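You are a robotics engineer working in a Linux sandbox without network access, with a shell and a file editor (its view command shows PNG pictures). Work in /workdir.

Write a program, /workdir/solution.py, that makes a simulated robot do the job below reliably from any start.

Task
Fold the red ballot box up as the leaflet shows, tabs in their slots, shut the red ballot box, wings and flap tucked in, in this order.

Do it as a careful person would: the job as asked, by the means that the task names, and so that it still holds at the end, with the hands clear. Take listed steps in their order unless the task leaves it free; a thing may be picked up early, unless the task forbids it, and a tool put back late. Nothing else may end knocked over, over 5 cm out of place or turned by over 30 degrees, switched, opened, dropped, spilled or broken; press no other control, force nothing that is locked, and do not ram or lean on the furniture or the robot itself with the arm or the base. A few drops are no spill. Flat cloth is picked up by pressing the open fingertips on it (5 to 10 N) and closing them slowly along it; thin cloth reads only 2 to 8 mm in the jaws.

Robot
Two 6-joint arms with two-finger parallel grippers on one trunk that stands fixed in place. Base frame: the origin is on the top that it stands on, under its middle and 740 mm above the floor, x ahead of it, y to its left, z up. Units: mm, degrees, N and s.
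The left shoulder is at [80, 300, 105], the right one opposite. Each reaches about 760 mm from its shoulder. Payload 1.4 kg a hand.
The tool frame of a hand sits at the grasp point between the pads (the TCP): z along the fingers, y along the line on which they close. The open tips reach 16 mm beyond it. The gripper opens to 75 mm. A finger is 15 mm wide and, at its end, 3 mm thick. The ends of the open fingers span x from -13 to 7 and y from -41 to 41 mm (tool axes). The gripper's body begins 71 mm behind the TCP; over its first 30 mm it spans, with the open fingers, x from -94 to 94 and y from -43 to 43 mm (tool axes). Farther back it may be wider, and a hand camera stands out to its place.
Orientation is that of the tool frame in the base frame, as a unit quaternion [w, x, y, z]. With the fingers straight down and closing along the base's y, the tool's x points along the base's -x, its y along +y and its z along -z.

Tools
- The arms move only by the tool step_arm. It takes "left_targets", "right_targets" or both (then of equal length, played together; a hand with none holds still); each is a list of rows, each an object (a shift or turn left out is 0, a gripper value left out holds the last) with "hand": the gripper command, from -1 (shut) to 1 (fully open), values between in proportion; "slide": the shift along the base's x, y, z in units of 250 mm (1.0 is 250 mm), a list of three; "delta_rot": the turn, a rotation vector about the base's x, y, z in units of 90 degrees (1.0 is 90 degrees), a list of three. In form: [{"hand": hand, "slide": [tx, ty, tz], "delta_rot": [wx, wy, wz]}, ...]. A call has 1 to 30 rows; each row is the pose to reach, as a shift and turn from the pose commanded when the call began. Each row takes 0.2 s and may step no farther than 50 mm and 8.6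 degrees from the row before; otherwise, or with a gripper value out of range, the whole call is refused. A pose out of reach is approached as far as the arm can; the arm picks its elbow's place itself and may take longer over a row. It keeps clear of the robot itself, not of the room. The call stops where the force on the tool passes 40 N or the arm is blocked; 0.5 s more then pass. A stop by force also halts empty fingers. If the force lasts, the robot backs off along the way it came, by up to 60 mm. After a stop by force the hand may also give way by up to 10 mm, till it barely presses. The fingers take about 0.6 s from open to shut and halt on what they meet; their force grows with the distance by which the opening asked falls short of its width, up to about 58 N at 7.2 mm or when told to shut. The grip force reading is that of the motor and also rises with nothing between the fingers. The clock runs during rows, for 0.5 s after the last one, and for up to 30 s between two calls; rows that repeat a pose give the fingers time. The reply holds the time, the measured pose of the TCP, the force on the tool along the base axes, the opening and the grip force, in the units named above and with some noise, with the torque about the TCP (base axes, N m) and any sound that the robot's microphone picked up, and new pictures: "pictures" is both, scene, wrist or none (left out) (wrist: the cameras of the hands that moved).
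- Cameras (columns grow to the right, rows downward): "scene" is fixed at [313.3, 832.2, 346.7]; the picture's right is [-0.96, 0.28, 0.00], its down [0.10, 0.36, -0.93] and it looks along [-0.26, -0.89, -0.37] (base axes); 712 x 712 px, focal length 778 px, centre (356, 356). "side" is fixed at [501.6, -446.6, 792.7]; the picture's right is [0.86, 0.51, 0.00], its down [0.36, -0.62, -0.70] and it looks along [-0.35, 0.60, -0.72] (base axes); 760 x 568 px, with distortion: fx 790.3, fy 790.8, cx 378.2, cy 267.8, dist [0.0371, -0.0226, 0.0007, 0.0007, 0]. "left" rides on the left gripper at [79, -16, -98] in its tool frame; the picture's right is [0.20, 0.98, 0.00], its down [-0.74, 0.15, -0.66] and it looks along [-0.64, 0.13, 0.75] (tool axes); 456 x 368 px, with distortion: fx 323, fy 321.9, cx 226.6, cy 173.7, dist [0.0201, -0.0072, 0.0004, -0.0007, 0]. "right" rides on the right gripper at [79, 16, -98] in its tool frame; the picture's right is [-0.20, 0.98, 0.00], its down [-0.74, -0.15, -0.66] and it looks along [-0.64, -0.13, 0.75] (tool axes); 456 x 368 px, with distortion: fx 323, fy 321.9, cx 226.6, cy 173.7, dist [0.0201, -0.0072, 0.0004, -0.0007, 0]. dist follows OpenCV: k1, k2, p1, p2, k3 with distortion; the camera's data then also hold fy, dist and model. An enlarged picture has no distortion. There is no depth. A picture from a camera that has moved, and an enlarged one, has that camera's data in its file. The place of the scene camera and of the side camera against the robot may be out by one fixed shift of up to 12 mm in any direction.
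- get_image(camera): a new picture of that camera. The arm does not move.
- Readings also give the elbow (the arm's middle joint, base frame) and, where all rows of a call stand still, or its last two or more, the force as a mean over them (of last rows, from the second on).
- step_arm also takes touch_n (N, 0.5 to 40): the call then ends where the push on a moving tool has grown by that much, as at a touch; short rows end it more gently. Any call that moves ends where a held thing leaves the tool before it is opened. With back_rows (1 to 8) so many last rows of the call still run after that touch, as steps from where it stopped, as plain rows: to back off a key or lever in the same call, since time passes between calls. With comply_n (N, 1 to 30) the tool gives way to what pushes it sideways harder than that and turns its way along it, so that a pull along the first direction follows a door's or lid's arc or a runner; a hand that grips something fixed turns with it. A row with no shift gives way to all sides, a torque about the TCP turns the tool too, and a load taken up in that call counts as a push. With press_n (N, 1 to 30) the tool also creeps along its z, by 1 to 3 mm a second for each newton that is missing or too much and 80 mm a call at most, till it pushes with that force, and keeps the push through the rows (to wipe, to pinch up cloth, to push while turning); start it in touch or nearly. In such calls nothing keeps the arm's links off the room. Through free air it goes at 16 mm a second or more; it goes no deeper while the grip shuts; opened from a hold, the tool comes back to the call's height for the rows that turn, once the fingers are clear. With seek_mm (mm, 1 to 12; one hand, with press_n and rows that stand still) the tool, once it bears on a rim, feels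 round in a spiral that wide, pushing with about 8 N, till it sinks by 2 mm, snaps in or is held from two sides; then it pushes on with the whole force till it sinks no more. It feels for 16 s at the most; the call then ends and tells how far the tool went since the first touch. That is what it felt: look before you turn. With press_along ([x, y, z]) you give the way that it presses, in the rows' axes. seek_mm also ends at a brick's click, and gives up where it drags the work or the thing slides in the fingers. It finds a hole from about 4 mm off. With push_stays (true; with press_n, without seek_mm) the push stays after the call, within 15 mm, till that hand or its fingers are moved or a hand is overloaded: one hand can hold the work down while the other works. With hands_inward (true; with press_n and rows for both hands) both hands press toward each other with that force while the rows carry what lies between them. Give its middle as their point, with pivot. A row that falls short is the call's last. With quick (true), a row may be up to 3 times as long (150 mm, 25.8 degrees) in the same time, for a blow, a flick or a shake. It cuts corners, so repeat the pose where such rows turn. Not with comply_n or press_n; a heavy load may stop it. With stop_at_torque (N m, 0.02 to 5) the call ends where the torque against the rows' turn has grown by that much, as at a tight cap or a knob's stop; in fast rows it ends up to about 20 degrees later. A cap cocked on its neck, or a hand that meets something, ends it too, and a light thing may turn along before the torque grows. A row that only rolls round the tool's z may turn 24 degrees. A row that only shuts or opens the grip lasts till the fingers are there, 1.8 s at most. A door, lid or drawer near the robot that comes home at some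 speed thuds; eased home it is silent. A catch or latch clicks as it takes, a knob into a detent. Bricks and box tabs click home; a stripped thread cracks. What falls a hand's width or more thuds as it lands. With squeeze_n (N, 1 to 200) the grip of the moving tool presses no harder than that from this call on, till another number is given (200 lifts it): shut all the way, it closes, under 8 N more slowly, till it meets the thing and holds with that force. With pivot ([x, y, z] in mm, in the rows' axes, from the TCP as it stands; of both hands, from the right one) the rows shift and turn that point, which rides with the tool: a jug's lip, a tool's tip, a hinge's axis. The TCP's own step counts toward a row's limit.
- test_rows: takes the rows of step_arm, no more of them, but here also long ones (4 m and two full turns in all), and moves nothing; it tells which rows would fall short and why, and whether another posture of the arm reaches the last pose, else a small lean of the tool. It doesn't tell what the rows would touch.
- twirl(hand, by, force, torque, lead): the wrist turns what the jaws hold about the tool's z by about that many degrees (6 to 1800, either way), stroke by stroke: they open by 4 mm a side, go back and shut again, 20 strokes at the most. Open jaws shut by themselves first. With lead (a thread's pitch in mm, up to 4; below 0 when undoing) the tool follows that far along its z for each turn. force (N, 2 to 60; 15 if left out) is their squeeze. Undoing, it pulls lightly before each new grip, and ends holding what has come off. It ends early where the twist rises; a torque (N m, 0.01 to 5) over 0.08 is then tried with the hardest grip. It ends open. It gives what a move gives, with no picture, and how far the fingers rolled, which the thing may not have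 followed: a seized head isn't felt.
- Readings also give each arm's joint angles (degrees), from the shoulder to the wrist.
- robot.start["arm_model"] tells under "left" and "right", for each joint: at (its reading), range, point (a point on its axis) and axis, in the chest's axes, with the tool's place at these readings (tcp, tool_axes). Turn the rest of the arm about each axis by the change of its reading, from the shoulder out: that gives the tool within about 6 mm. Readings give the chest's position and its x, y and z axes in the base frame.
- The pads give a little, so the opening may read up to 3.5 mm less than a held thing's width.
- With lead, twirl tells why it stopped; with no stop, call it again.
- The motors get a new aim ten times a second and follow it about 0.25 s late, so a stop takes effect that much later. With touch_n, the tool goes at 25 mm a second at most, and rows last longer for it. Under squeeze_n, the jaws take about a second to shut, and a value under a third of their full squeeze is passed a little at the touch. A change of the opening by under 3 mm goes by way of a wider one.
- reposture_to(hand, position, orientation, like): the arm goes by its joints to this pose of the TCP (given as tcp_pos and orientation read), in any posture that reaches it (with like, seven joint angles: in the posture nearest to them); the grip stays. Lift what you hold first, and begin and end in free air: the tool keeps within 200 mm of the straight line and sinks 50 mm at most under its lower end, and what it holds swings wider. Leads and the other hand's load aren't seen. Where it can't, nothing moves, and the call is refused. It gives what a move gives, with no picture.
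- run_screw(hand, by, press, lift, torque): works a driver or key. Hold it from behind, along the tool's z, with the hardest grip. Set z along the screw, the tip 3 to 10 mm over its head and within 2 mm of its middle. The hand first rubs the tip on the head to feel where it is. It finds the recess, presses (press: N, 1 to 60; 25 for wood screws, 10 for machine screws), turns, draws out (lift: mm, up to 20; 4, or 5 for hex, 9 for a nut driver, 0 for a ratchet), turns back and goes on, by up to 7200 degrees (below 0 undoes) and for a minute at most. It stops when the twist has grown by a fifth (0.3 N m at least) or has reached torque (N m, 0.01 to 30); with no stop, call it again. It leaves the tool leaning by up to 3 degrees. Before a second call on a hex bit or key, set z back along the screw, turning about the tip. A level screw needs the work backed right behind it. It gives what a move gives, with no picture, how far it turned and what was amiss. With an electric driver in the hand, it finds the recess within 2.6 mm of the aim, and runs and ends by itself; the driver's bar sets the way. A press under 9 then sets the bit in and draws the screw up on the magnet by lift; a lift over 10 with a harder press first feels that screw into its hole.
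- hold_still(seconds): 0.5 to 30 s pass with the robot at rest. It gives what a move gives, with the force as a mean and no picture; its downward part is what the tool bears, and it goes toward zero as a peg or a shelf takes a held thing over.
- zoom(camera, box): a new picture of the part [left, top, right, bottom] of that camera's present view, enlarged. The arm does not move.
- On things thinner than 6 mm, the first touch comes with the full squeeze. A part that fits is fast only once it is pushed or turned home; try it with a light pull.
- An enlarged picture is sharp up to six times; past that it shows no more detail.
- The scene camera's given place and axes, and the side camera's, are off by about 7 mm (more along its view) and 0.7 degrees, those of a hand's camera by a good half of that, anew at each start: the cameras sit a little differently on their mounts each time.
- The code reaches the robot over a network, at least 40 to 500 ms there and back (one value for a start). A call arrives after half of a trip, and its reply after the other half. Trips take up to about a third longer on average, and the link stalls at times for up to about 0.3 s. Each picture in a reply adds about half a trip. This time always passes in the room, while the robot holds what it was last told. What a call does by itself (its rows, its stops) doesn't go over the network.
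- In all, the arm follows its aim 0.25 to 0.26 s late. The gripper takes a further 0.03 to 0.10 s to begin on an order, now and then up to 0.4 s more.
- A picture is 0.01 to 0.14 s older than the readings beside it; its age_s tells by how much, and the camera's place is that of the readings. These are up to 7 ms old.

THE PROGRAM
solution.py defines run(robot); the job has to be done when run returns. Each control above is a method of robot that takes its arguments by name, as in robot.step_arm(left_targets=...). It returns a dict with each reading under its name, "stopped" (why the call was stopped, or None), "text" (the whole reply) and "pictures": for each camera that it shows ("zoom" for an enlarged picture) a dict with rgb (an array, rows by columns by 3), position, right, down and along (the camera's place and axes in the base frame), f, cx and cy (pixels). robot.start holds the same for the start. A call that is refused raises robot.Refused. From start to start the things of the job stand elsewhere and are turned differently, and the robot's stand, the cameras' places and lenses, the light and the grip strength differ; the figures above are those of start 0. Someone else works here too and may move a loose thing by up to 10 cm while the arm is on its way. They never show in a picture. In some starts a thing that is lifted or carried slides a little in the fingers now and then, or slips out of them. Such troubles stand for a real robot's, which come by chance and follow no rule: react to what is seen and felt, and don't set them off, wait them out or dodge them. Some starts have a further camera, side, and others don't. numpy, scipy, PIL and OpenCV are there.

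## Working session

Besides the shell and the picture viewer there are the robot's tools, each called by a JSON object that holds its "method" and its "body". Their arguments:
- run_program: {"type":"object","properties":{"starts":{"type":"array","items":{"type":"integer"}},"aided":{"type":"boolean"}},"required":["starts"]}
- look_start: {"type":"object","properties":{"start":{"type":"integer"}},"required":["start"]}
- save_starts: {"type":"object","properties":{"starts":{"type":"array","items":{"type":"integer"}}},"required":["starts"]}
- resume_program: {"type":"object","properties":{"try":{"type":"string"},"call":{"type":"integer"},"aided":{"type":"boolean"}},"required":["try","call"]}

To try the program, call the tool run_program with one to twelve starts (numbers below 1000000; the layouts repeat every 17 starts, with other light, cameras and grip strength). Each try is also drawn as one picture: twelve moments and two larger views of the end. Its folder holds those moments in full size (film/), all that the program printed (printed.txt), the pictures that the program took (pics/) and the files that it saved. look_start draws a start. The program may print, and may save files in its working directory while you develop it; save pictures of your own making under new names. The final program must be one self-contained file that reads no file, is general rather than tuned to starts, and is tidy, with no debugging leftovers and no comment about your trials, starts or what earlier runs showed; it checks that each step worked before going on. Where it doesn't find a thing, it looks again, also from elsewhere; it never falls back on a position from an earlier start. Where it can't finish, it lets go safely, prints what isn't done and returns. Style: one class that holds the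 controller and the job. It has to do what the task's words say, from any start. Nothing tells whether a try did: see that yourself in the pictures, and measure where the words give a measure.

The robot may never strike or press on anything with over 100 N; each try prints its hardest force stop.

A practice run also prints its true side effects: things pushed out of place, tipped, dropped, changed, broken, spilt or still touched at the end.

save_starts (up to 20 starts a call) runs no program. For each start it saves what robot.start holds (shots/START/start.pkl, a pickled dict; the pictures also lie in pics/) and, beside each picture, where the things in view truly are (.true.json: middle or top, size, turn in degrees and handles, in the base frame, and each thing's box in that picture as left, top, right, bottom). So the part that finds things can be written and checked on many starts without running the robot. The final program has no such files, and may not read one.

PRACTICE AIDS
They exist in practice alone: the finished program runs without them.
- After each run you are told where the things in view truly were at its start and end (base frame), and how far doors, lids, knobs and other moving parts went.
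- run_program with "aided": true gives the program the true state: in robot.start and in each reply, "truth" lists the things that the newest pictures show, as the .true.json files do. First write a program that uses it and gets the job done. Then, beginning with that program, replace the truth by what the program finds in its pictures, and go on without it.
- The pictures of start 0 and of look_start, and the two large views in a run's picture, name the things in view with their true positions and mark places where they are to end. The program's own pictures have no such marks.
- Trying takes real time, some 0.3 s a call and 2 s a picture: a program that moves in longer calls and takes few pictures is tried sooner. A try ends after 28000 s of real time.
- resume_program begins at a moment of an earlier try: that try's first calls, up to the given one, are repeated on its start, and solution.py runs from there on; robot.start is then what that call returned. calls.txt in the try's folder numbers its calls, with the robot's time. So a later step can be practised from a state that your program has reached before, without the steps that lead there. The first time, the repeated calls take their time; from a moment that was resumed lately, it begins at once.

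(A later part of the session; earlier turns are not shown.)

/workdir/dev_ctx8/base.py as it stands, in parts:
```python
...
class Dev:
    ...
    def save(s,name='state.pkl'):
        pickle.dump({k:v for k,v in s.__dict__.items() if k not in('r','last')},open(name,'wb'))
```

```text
start 136: the program ran to its end; ended at 1109 s after 589 calls; force stops 1, the hardest at 40 N; side effects: none; picture: runs/081_start136/film.png
truly, at the start (base frame, mm): red ballot box middle [216.0, 196.0, 2.0], turned 118.0 degrees; red ballot box front wall middle [293.0, 237.0, 2.0], turned to 0.0 degrees (shut 90.0, open 0.0); red ballot box right front ear middle [236.0, 342.0, 2.0], turned to -0.0 degrees (shut 90.0, open 0.0); red ballot box left front ear middle [349.0, 131.0, 2.0], turned to -0.0 degrees (shut 90.0, open 0.0); red ballot box right outer wall middle [154.0, 310.0, 2.0], turned to -0.0 degrees (shut 90.0, open 0.0); red ballot box left outer wall middle [277.0, 81.0, 2.0], turned to -0.0 degrees (shut 90.0, open 0.0); red ballot box right wall top middle [138.0, 341.0, 2.0], turned to 0.0 degrees (shut 90.0, open 0.0); red ballot box left wall top middle [293.0, 50.0, 2.0], turned to 0.0 degrees (shut 90.0, open 0.0); red ballot box right inner wall middle [122.0, 371.0, 2.0], turned to 0.0 degrees (shut 90.0, open 0.0); red ballot box left inner wall middle [310.0, 20.0, 2.0], turned to 0.0 degrees (shut 90.0, open 0.0); red ballot box back wall middle [138.0, 154.0, 2.0], turned to -0.0 degrees (shut 90.0, open 0.0); red ballot box right back ear middle [83.0, 260.0, 2.0], turned to -0.0 degrees (shut 90.0, open 0.0); red ballot box left back ear middle [196.0, 49.0, 2.0], turned to 0.0 degrees (shut 90.0, open 0.0); red ballot box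 lid middle [61.0, 113.0, 2.0], turned to -0.0 degrees (shut 90.0, open 0.0); red ballot box right lid wing middle [10.0, 210.0, 2.0], turned to 0.0 degrees (shut 90.0, open 0.0); red ballot box left lid wing middle [114.0, 16.0, 2.0], turned to 0.0 degrees (shut 90.0, open 0.0)
truly, at the end (base frame, mm): red ballot box middle [229.0, -1.0, 2.0], turned -92.0 degrees; red ballot box right wall top middle [226.0, -96.0, 65.0], turned to 81.9 degrees (shut 90.0, open 0.0); red ballot box right outer wall middle [226.0, -99.0, 33.0], turned to 89.6 degrees (shut 90.0, open 0.0); red ballot box right lid wing middle [229.0, -88.0, 39.0], turned to 89.1 degrees (shut 90.0, open 0.0); red ballot box right inner wall middle [226.0, -92.0, 35.0], turned to 97.4 degrees (shut 90.0, open 0.0); red ballot box left wall top middle [233.0, 94.0, 64.0], turned to 94.1 degrees (shut 90.0, open 0.0); red ballot box left outer wall middle [233.0, 97.0, 33.0], turned to 89.6 degrees (shut 90.0, open 0.0); red ballot box left lid wing middle [235.0, 87.0, 39.0], turned to 88.3 degrees (shut 90.0, open 0.0); red ballot box left inner wall middle [233.0, 91.0, 33.0], turned to 86.0 degrees (shut 90.0, open 0.0); red ballot box lid middle [230.0, -1.0, 62.0], turned to 92.5 degrees (shut 90.0, open 0.0); red ballot box back wall middle [286.0, -3.0, 33.0], turned to 89.9 degrees (shut 90.0, open 0.0); red ballot box front wall middle [173.0, 1.0, 33.0], turned to 90.4 degrees (shut 90.0, open 0.0)
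truly, parts that move: red ballot box front wall turns from 90 (shut) to 0 (open) degrees: 0 at the start, 0 to 134.5 on the way, 90.4 at the end; red ballot box right front ear turns from 90 (shut) to 0 (open) degrees: -0 at the start, -0.5 to 157.2 on the way, 89.5 at the end; red ballot box left front ear turns from 90 (shut) to 0 (open) degrees: -0 at the start, -0.8 to 165.4 on the way, 89.7 at the end; red ballot box right outer wall turns from 90 (shut) to 0 (open) degrees: -0 at the start, -0.1 to 90.4 on the way, 89.6 at the end; red ballot box left outer wall turns from 90 (shut) to 0 (open) degrees: -0 at the start, -0.2 to 90.4 on the way, 89.6 at the end; red ballot box right wall top turns from 90 (shut) to 0 (open) degrees: 0 at the start, 0 to 99.2 on the way, 81.9 at the end; red ballot box left wall top turns from 90 (shut) to 0 (open) degrees: 0 at the start, 0 to 99.2 on the way, 94.1 at the end; red ballot box right inner wall turns from 90 (shut) to 0 (open) degrees: 0 at the start, 0 to 111.1 on the way, 97.4 at the end
The ballot box is folded and shut.

start 137: the program ran to its end; ended at 1534 s after 615 calls; force stops 1, the hardest at 40 N; side effects: none; picture: runs/081_start137/film.png
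truly, at the start (base frame, mm): red ballot box middle [133.0, -30.0, 2.0], turned 78.0 degrees; red ballot box left front ear middle [194.0, -165.0, 2.0], turned to -0.0 degrees (shut 90.0, open 0.0); red ballot box right inner wall middle [173.0, 165.0, 2.0], turned to 0.0 degrees (shut 90.0, open 0.0); red ballot box right front ear middle [242.0, 70.0, 2.0], turned to -0.0 degrees (shut 90.0, open 0.0); red ballot box right wall top middle [166.0, 131.0, 2.0], turned to 0.0 degrees (shut 90.0, open 0.0); red ballot box right outer wall middle [159.0, 97.0, 2.0], turned to -0.0 degrees (shut 90.0, open 0.0); red ballot box front wall middle [219.0, -48.0, 2.0], turned to 0.0 degrees (shut 90.0, open 0.0); red ballot box left inner wall middle [94.0, -225.0, 2.0], turned to 0.0 degrees (shut 90.0, open 0.0); red ballot box left wall top middle [100.0, -192.0, 2.0], turned to 0.0 degrees (shut 90.0, open 0.0); red ballot box left outer wall middle [107.0, -158.0, 2.0], turned to -0.0 degrees (shut 90.0, open 0.0); red ballot box right back ear middle [73.0, 105.0, 2.0], turned to -0.0 degrees (shut 90.0, open 0.0); red ballot box left back ear middle [25.0, -130.0, 2.0], turned to 0.0 degrees (shut 90.0, open 0.0)
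truly, at the end (base frame, mm): red ballot box middle [238.0, -1.0, 2.0], turned -92.0 degrees; red ballot box left wall top middle [241.0, 94.0, 65.0], turned to 82.0 degrees (shut 90.0, open 0.0); red ballot box left outer wall middle [242.0, 97.0, 33.0], turned to 89.6 degrees (shut 90.0, open 0.0); red ballot box left lid wing middle [242.0, 86.0, 39.0], turned to 89.1 degrees (shut 90.0, open 0.0); red ballot box left inner wall middle [241.0, 90.0, 35.0], turned to 97.3 degrees (shut 90.0, open 0.0); red ballot box right wall top middle [234.0, -96.0, 65.0], turned to 87.1 degrees (shut 90.0, open 0.0); red ballot box right outer wall middle [234.0, -100.0, 33.0], turned to 89.6 degrees (shut 90.0, open 0.0); red ballot box right lid wing middle [236.0, -89.0, 39.0], turned to 89.1 degrees (shut 90.0, open 0.0); red ballot box right inner wall middle [234.0, -93.0, 34.0], turned to 92.3 degrees (shut 90.0, open 0.0); red ballot box lid middle [238.0, -1.0, 62.0], turned to 91.5 degrees (shut 90.0, open 0.0); red ballot box back wall middle [294.0, -3.0, 33.0], turned to 90.7 degrees (shut 90.0, open 0.0); red ballot box front wall middle [181.0, 1.0, 33.0], turned to 89.6 degrees (shut 90.0, open 0.0)
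truly, parts that move: red ballot box left front ear turns from 90 (shut) to 0 (open) degrees: -0 at the start, -0.6 to 165.4 on the way, 89.5 at the end; red ballot box right inner wall turns from 90 (shut) to 0 (open) degrees: 0 at the start, 0 to 106.8 on the way, 92.3 at the end; red ballot box right front ear turns from 90 (shut) to 0 (open) degrees: -0 at the start, -0.6 to 157.9 on the way, 89.5 at the end; red ballot box right wall top turns from 90 (shut) to 0 (open) degrees: 0 at the start, 0 to 99.4 on the way, 87.1 at the end; red ballot box right outer wall turns from 90 (shut) to 0 (open) degrees: -0 at the start, -0.1 to 90.4 on the way, 89.6 at the end; red ballot box front wall turns from 90 (shut) to 0 (open) degrees: 0 at the start, 0 to 134.6 on the way, 89.6 at the end; red ballot box left inner wall turns from 90 (shut) to 0 (open) degrees: 0 at the start, 0 to 112.4 on the way, 97.3 at the end; red ballot box left wall top turns from 90 (shut) to 0 (open) degrees: 0 at the start, 0 to 99 on the way, 82 at the end
The ballot box is folded and shut.

start 138: the program ran to its end; ended at 1138 s after 559 calls; force stops 0; side effects: none; picture: runs/081_start138/film.png
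truly, at the start (base frame, mm): red ballot box middle [182.0, -31.0, 2.0], turned 110.0 degrees; red ballot box left inner wall middle [251.0, -218.0, 2.0], turned to 0.0 degrees (shut 90.0, open 0.0); red ballot box left wall top middle [239.0, -186.0, 2.0], turned to 0.0 degrees (shut 90.0, open 0.0); red ballot box left front ear middle [305.0, -114.0, 2.0], turned to -0.0 degrees (shut 90.0, open 0.0); red ballot box left outer wall middle [227.0, -153.0, 2.0], turned to -0.0 degrees (shut 90.0, open 0.0); red ballot box right front ear middle [222.0, 111.0, 2.0], turned to -0.0 degrees (shut 90.0, open 0.0); red ballot box left back ear middle [143.0, -174.0, 2.0], turned to 0.0 degrees (shut 90.0, open 0.0); red ballot box right inner wall middle [114.0, 156.0, 2.0], turned to 0.0 degrees (shut 90.0, open 0.0); red ballot box right wall top middle [126.0, 124.0, 2.0], turned to 0.0 degrees (shut 90.0, open 0.0); red ballot box front wall middle [265.0, -1.0, 2.0], turned to 0.0 degrees (shut 90.0, open 0.0); red ballot box right outer wall middle [138.0, 91.0, 2.0], turned to -0.0 degrees (shut 90.0, open 0.0); red ballot box left lid wing middle [56.0, -195.0, 2.0], turned to 0.0 degrees (shut 90.0, open 0.0); red ballot box back wall middle [100.0, -62.0, 2.0], turned to -0.0 degrees (shut 90.0, open 0.0); red ballot box right back ear middle [60.0, 52.0, 2.0], turned to -0.0 degrees (shut 90.0, open 0.0); red ballot box lid middle [18.0, -92.0, 2.0], turned to -0.0 degrees (shut 90.0, open 0.0)
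truly, at the end (base frame, mm): red ballot box middle [235.0, -1.0, 2.0], turned -88.0 degrees; red ballot box left wall top middle [232.0, 94.0, 65.0], turned to 81.8 degrees (shut 90.0, open 0.0); red ballot box left outer wall middle [232.0, 98.0, 33.0], turned to 89.6 degrees (shut 90.0, open 0.0); red ballot box left lid wing middle [234.0, 87.0, 39.0], turned to 89.1 degrees (shut 90.0, open 0.0); red ballot box left inner wall middle [232.0, 91.0, 35.0], turned to 97.5 degrees (shut 90.0, open 0.0); red ballot box right wall top middle [239.0, -96.0, 65.0], turned to 79.6 degrees (shut 90.0, open 0.0); red ballot box right outer wall middle [239.0, -99.0, 33.0], turned to 89.6 degrees (shut 90.0, open 0.0); red ballot box right inner wall middle [239.0, -92.0, 35.0], turned to 99.6 degrees (shut 90.0, open 0.0); red ballot box right lid wing middle [240.0, -88.0, 39.0], turned to 89.1 degrees (shut 90.0, open 0.0); red ballot box lid middle [236.0, -1.0, 62.0], turned to 91.8 degrees (shut 90.0, open 0.0); red ballot box back wall middle [291.0, 1.0, 33.0], turned to 90.5 degrees (shut 90.0, open 0.0); red ballot box front wall middle [179.0, -3.0, 33.0], turned to 89.9 degrees (shut 90.0, open 0.0)
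truly, parts that move: red ballot box left inner wall turns from 90 (shut) to 0 (open) degrees: 0 at the start, 0 to 111.1 on the way, 97.5 at the end; red ballot box left wall top turns from 90 (shut) to 0 (open) degrees: 0 at the start, 0 to 90.4 on the way, 81.8 at the end; red ballot box left front ear turns from 90 (shut) to 0 (open) degrees: -0 at the start, -0.6 to 163.2 on the way, 89.7 at the end; red ballot box left outer wall turns from 90 (shut) to 0 (open) degrees: -0 at the start, -0.2 to 90.4 on the way, 89.6 at the end; red ballot box right front ear turns from 90 (shut) to 0 (open) degrees: -0 at the start, -0.6 to 159.1 on the way, 89.5 at the end; red ballot box left back ear turns from 90 (shut) to 0 (open) degrees: 0 at the start, -30.1 to 167 on the way, 89.7 at the end; red ballot box right inner wall turns from 90 (shut) to 0 (open) degrees: 0 at the start, 0 to 110.7 on the way, 99.6 at the end; red ballot box right wall top turns from 90 (shut) to 0 (open) degrees: 0 at the start, 0 to 91 on the way, 79.6 at the end
The ballot box is folded and shut.

start 139: the program ran to its end; ended at 1402 s after 616 calls; force stops 1, the hardest at 40 N; side effects: none; picture: runs/081_start139/film.png
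truly, at the start (base frame, mm): red ballot box middle [138.0, 46.0, 2.0], turned 86.0 degrees; red ballot box right front ear middle [233.0, 159.0, 2.0], turned to -0.0 degrees (shut 90.0, open 0.0); red ballot box right inner wall middle [152.0, 244.0, 2.0], turned to 0.0 degrees (shut 90.0, open 0.0); red ballot box right wall top middle [150.0, 210.0, 2.0], turned to 0.0 degrees (shut 90.0, open 0.0); red ballot box right outer wall middle [147.0, 175.0, 2.0], turned to -0.0 degrees (shut 90.0, open 0.0); red ballot box left front ear middle [216.0, -80.0, 2.0], turned to -0.0 degrees (shut 90.0, open 0.0); red ballot box front wall middle [226.0, 40.0, 2.0], turned to 0.0 degrees (shut 90.0, open 0.0); red ballot box left inner wall middle [124.0, -153.0, 2.0], turned to 0.0 degrees (shut 90.0, open 0.0); red ballot box left wall top middle [127.0, -119.0, 2.0], turned to 0.0 degrees (shut 90.0, open 0.0); red ballot box left outer wall middle [129.0, -84.0, 2.0], turned to -0.0 degrees (shut 90.0, open 0.0); red ballot box right back ear middle [60.0, 171.0, 2.0], turned to -0.0 degrees (shut 90.0, open 0.0); red ballot box left back ear middle [43.0, -68.0, 2.0], turned to 0.0 degrees (shut 90.0, open 0.0); red ballot box back wall middle [50.0, 52.0, 2.0], turned to -0.0 degrees (shut 90.0, open 0.0)
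truly, at the end (base frame, mm): red ballot box middle [242.0, 1.0, 2.0], turned -92.0 degrees; red ballot box right wall top middle [238.0, -94.0, 65.0], turned to 89.9 degrees (shut 90.0, open 0.0); red ballot box right outer wall middle [238.0, -98.0, 33.0], turned to 89.6 degrees (shut 90.0, open 0.0); red ballot box right lid wing middle [239.0, -87.0, 39.0], turned to 89.0 degrees (shut 90.0, open 0.0); red ballot box right inner wall middle [238.0, -91.0, 34.0], turned to 89.5 degrees (shut 90.0, open 0.0); red ballot box left wall top middle [246.0, 96.0, 65.0], turned to 82.3 degrees (shut 90.0, open 0.0); red ballot box left outer wall middle [246.0, 99.0, 33.0], turned to 89.6 degrees (shut 90.0, open 0.0); red ballot box left inner wall middle [246.0, 92.0, 34.0], turned to 97.0 degrees (shut 90.0, open 0.0); red ballot box left lid wing middle [246.0, 88.0, 39.0], turned to 89.1 degrees (shut 90.0, open 0.0); red ballot box lid middle [241.0, 1.0, 62.0], turned to 90.9 degrees (shut 90.0, open 0.0); red ballot box back wall middle [298.0, -2.0, 33.0], turned to 91.2 degrees (shut 90.0, open 0.0); red ballot box tuck flap middle [188.0, 3.0, 32.0], turned to 88.7 degrees (shut 90.0, open 0.0); red ballot box front wall middle [185.0, 3.0, 33.0], turned to 89.1 degrees (shut 90.0, open 0.0)
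truly, parts that move: red ballot box right front ear turns from 90 (shut) to 0 (open) degrees: -0 at the start, -2.1 to 161.4 on the way, 90.8 at the end; red ballot box right inner wall turns from 90 (shut) to 0 (open) degrees: 0 at the start, -0.1 to 110.1 on the way, 89.5 at the end; red ballot box right wall top turns from 90 (shut) to 0 (open) degrees: 0 at the start, 0 to 99.5 on the way, 89.9 at the end; red ballot box right outer wall turns from 90 (shut) to 0 (open) degrees: -0 at the start, -0 to 90.4 on the way, 89.6 at the end; red ballot box left front ear turns from 90 (shut) to 0 (open) degrees: -0 at the start, -2.1 to 165.9 on the way, 89.5 at the end; red ballot box front wall turns from 90 (shut) to 0 (open) degrees: 0 at the start, 0 to 135.6 on the way, 89.1 at the end; red ballot box left inner wall turns from 90 (shut) to 0 (open) degrees: 0 at the start, 0 to 110.7 on the way, 97 at the end; red ballot box left wall top turns from 90 (shut) to 0 (open) degrees: 0 at the start, 0 to 99.3 on the way, 82.3 at the end
Trouble: stopped in row 3 (right hand): the force on the tool passed its limit at 40 N (the readings are from after the stop); the commanded pose is now the measured one.
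The ballot box is folded and shut.

start 140: the program ran to its end; ended at 1437 s after 690 calls; force stops 0; side effects: none; picture: runs/081_start140/film.png
truly, at the start (base frame, mm): red ballot box middle [127.0, 11.0, 2.0], turned -83.0 degrees; red ballot box left lid wing middle [287.0, 142.0, 2.0], turned to 0.0 degrees (shut 90.0, open 0.0); red ballot box left back ear middle [198.0, 141.0, 2.0], turned to 0.0 degrees (shut 90.0, open 0.0); loudspeaker middle [463.0, -500.0, 76.0], turned -90.0 degrees; white plug middle [335.0, -501.0, 7.0], turned -90.0 degrees; red ballot box left inner wall middle [103.0, 209.0, 2.0], turned to 0.0 degrees (shut 90.0, open 0.0); red ballot box right lid wing middle [314.0, -77.0, 2.0], turned to 0.0 degrees (shut 90.0, open 0.0); red ballot box left wall top middle [107.0, 175.0, 2.0], turned to 0.0 degrees (shut 90.0, open 0.0); ballot box leaflet middle [511.0, 115.0, 133.0], turned -77.0 degrees; red ballot box left outer wall middle [111.0, 140.0, 2.0], turned to -0.0 degrees (shut 90.0, open 0.0); red ballot box right back ear middle [227.0, -97.0, 2.0], turned to -0.0 degrees (shut 90.0, open 0.0); red ballot box lid middle [301.0, 32.0, 2.0], turned to -0.0 degrees (shut 90.0, open 0.0); red ballot box tuck flap middle [382.0, 42.0, 2.0], turned to -0.0 degrees (shut 90.0, open 0.0); red ballot box right inner wall middle [151.0, -186.0, 2.0], turned to 0.0 degrees (shut 90.0, open 0.0); red ballot box right wall top middle [147.0, -152.0, 2.0], turned to 0.0 degrees (shut 90.0, open 0.0); red ballot box back wall middle [214.0, 22.0, 2.0], turned to -0.0 degrees (shut 90.0, open 0.0)
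truly, at the end (base frame, mm): red ballot box middle [237.0, 0.0, 2.0], turned -92.0 degrees; red ballot box right wall top middle [233.0, -95.0, 64.0], turned to 93.1 degrees (shut 90.0, open 0.0); red ballot box left wall top middle [241.0, 95.0, 65.0], turned to 83.2 degrees (shut 90.0, open 0.0); red ballot box right outer wall middle [233.0, -98.0, 33.0], turned to 89.6 degrees (shut 90.0, open 0.0); red ballot box right lid wing middle [235.0, -87.0, 39.0], turned to 89.9 degrees (shut 90.0, open 0.0); red ballot box right inner wall middle [233.0, -91.0, 33.0], turned to 86.2 degrees (shut 90.0, open 0.0); red ballot box left outer wall middle [241.0, 99.0, 33.0], turned to 89.6 degrees (shut 90.0, open 0.0); red ballot box left lid wing middle [242.0, 88.0, 39.0], turned to 89.1 degrees (shut 90.0, open 0.0); red ballot box left inner wall middle [241.0, 92.0, 34.0], turned to 96.1 degrees (shut 90.0, open 0.0); red ballot box lid middle [237.0, 0.0, 62.0], turned to 91.2 degrees (shut 90.0, open 0.0); red ballot box back wall middle [293.0, -2.0, 33.0], turned to 91.1 degrees (shut 90.0, open 0.0); red ballot box tuck flap middle [183.0, 3.0, 32.0], turned to 88.4 degrees (shut 90.0, open 0.0); red ballot box front wall middle [180.0, 3.0, 33.0], turned to 89.3 degrees (shut 90.0, open 0.0); ballot box leaflet middle [511.0, 115.0, 133.0], turned -77.0 degrees; white plug middle [335.0, -501.0, 7.0], turned -90.0 degrees; loudspeaker middle [463.0, -500.0, 76.0], turned -90.0 degrees
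truly, parts that move: red ballot box left lid wing turns from 90 (shut) to 0 (open) degrees: 0 at the start, -12 to 165.3 on the way, 89.1 at the end; red ballot box left back ear turns from 90 (shut) to 0 (open) degrees: 0 at the start, -72.4 to 167.1 on the way, 89.5 at the end; red ballot box left inner wall turns from 90 (shut) to 0 (open) degrees: 0 at the start, 0 to 105.8 on the way, 96.1 at the end; red ballot box right lid wing turns from 90 (shut) to 0 (open) degrees: 0 at the start, -6.4 to 172 on the way, 89.9 at the end; red ballot box left wall top turns from 90 (shut) to 0 (open) degrees: 0 at the start, 0 to 99.2 on the way, 83.2 at the end; red ballot box left outer wall turns from 90 (shut) to 0 (open) degrees: -0 at the start, -0 to 90.4 on the way, 89.6 at the end; red ballot box right back ear turns from 90 (shut) to 0 (open) degrees: -0 at the start, -72.4 to 163.5 on the way, 90 at the end; red ballot box lid turns from 90 (shut) to 0 (open) degrees: -0 at the start, -46.3 to 91.4 on the way, 91.2 at the end
Trouble: stopped in row 12 (left hand): the arm was blocked; the commanded pose is now the measured one.
Trouble: the left hand has no room to work.
The ballot box is folded and shut.

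start 141: the program ran to its end; ended at 1100 s after 557 calls; force stops 0; side effects: none; picture: runs/081_start141/film.png
truly, at the start (base frame, mm): red ballot box middle [218.0, 98.0, 2.0], turned 114.0 degrees; red ballot box right front ear middle [249.0, 243.0, 2.0], turned to -0.0 degrees (shut 90.0, open 0.0); red ballot box front wall middle [298.0, 133.0, 2.0], turned to 0.0 degrees (shut 90.0, open 0.0); red ballot box left inner wall middle [297.0, -85.0, 2.0], turned to 0.0 degrees (shut 90.0, open 0.0); red ballot box right outer wall middle [166.0, 217.0, 2.0], turned to -0.0 degrees (shut 90.0, open 0.0); red ballot box right wall top middle [152.0, 249.0, 2.0], turned to 0.0 degrees (shut 90.0, open 0.0); red ballot box right inner wall middle [138.0, 281.0, 2.0], turned to 0.0 degrees (shut 90.0, open 0.0); red ballot box left wall top middle [284.0, -53.0, 2.0], turned to 0.0 degrees (shut 90.0, open 0.0); red ballot box left front ear middle [345.0, 23.0, 2.0], turned to -0.0 degrees (shut 90.0, open 0.0); red ballot box left outer wall middle [270.0, -21.0, 2.0], turned to -0.0 degrees (shut 90.0, open 0.0); red ballot box left back ear middle [186.0, -47.0, 2.0], turned to 0.0 degrees (shut 90.0, open 0.0); red ballot box right back ear middle [91.0, 173.0, 2.0], turned to -0.0 degrees (shut 90.0, open 0.0); red ballot box back wall middle [137.0, 63.0, 2.0], turned to -0.0 degrees (shut 90.0, open 0.0); red ballot box left lid wing middle [102.0, -73.0, 2.0], turned to 0.0 degrees (shut 90.0, open 0.0); red ballot box right lid wing middle [14.0, 129.0, 2.0], turned to 0.0 degrees (shut 90.0, open 0.0); red ballot box lid middle [57.0, 28.0, 2.0], turned to -0.0 degrees (shut 90.0, open 0.0)
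truly, at the end (base frame, mm): red ballot box middle [235.0, 0.0, 2.0], turned -88.0 degrees; red ballot box right wall top middle [239.0, -95.0, 65.0], turned to 81.3 degrees (shut 90.0, open 0.0); red ballot box left wall top middle [232.0, 95.0, 64.0], turned to 93.6 degrees (shut 90.0, open 0.0); red ballot box right outer wall middle [239.0, -98.0, 33.0], turned to 89.6 degrees (shut 90.0, open 0.0); red ballot box left outer wall middle [232.0, 99.0, 33.0], turned to 89.6 degrees (shut 90.0, open 0.0); red ballot box right inner wall middle [239.0, -91.0, 35.0], turned to 98.0 degrees (shut 90.0, open 0.0); red ballot box left lid wing middle [235.0, 88.0, 39.0], turned to 88.8 degrees (shut 90.0, open 0.0); red ballot box right lid wing middle [241.0, -87.0, 39.0], turned to 89.1 degrees (shut 90.0, open 0.0); red ballot box left inner wall middle [232.0, 92.0, 33.0], turned to 86.0 degrees (shut 90.0, open 0.0); red ballot box lid middle [236.0, 0.0, 62.0], turned to 92.3 degrees (shut 90.0, open 0.0); red ballot box back wall middle [292.0, 2.0, 33.0], turned to 90.0 degrees (shut 90.0, open 0.0); red ballot box front wall middle [179.0, -2.0, 33.0], turned to 90.4 degrees (shut 90.0, open 0.0)
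truly, parts that move: red ballot box right front ear turns from 90 (shut) to 0 (open) degrees: -0 at the start, -0.2 to 157.8 on the way, 89.5 at the end; red ballot box front wall turns from 90 (shut) to 0 (open) degrees: 0 at the start, 0 to 134.2 on the way, 90.4 at the end; red ballot box left inner wall turns from 90 (shut) to 0 (open) degrees: 0 at the start, -0.3 to 107 on the way, 86 at the end; red ballot box right outer wall turns from 90 (shut) to 0 (open) degrees: -0 at the start, -0 to 90.4 on the way, 89.6 at the end; red ballot box right wall top turns from 90 (shut) to 0 (open) degrees: 0 at the start, 0 to 99.5 on the way, 81.3 at the end; red ballot box right inner wall turns from 90 (shut) to 0 (open) degrees: 0 at the start, 0 to 110.5 on the way, 98 at the end; red ballot box left wall top turns from 90 (shut) to 0 (open) degrees: 0 at the start, 0 to 99.4 on the way, 93.6 at the end; red ballot box left front ear turns from 90 (shut) to 0 (open) degrees: -0 at the start, -1.1 to 163.9 on the way, 89.5 at the end
The ballot box is folded and shut.
```

```bash
cd /workdir; cmp solution.py dev/final_081.py && cmp solution.py runs/081_start140/solution.py && echo "solution.py is the build that ran"; python3 - <<'E'
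from PIL import Image, ImageDraw
W=Image.new('RGB',(1600,1200))
for k,s in enumerate(range(130,142)):
    im=Image.open(f'runs/081_start{s}/film.png').convert('RGB').crop((120,600,520,1000))
    ImageDraw.Draw(im).text((4,4),str(s),fill=(255,255,0));W.paste(im,(k%4*400,k//4*400))
W.save('pics/ends_081.png')
E
```

```text
solution.py is the build that ran
```

View /workdir/pics/ends_081.png

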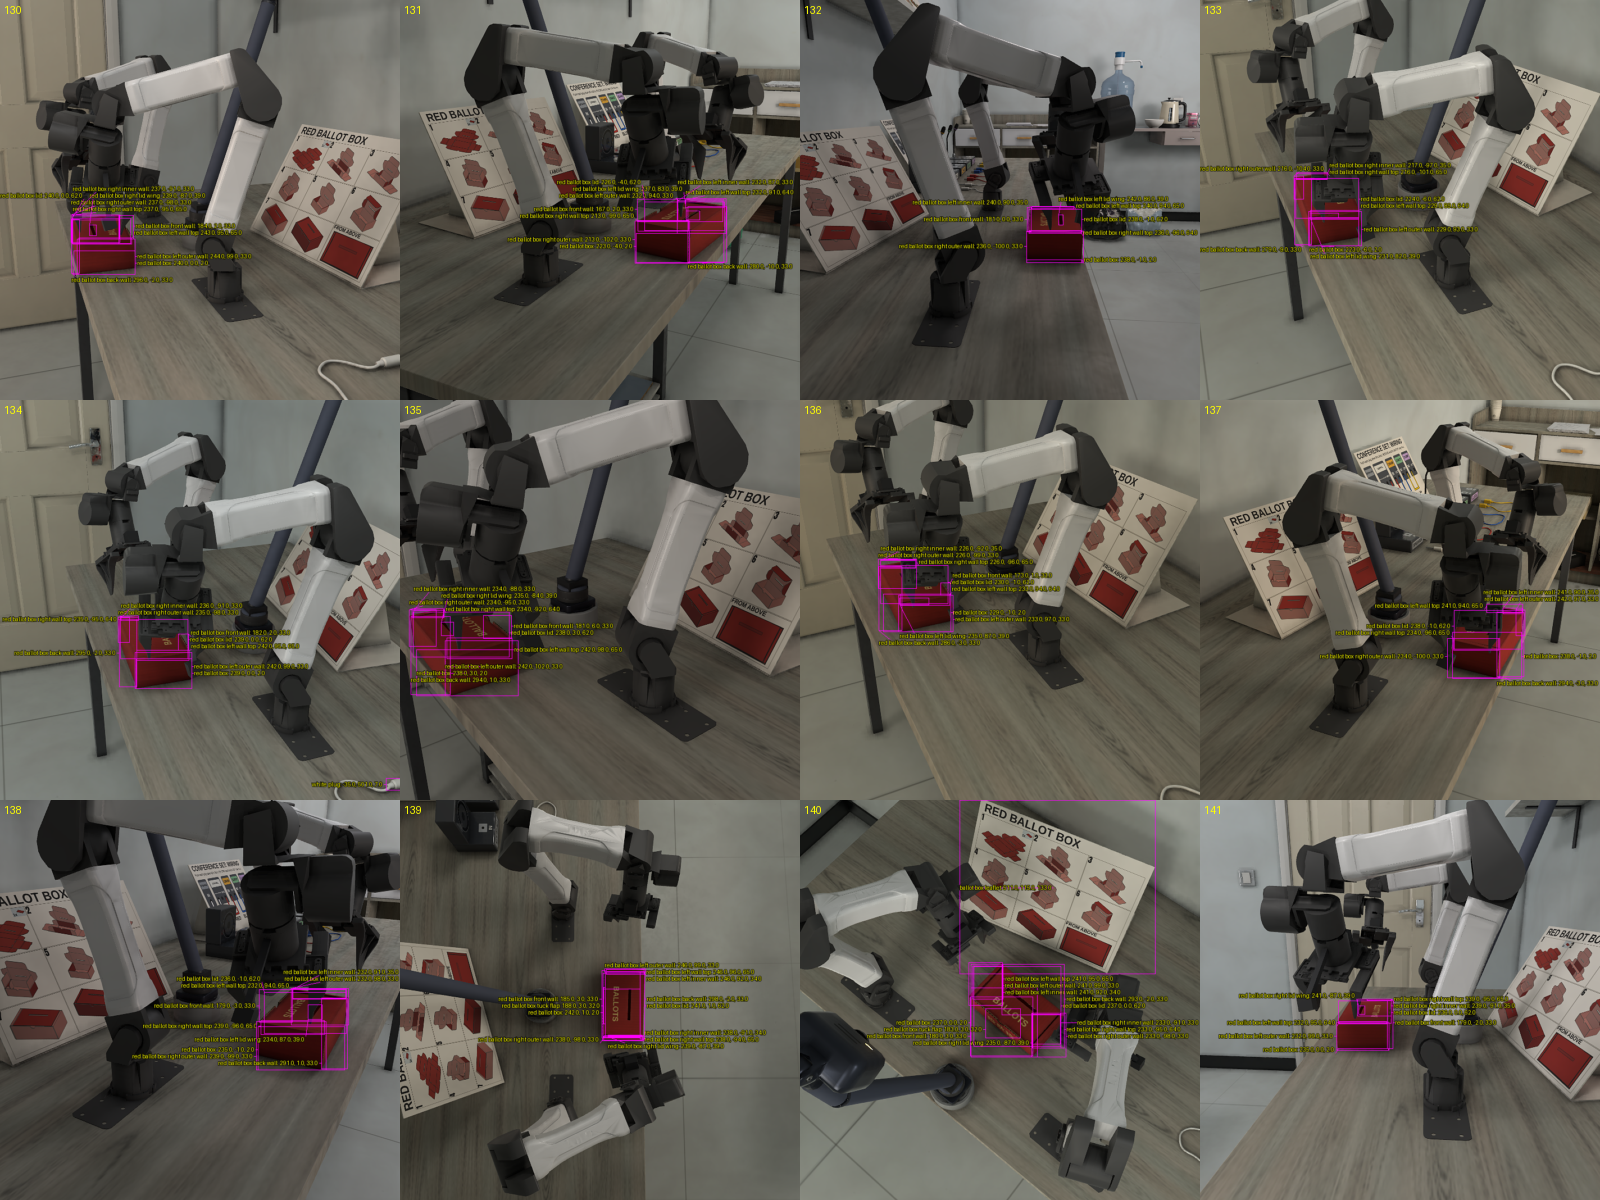

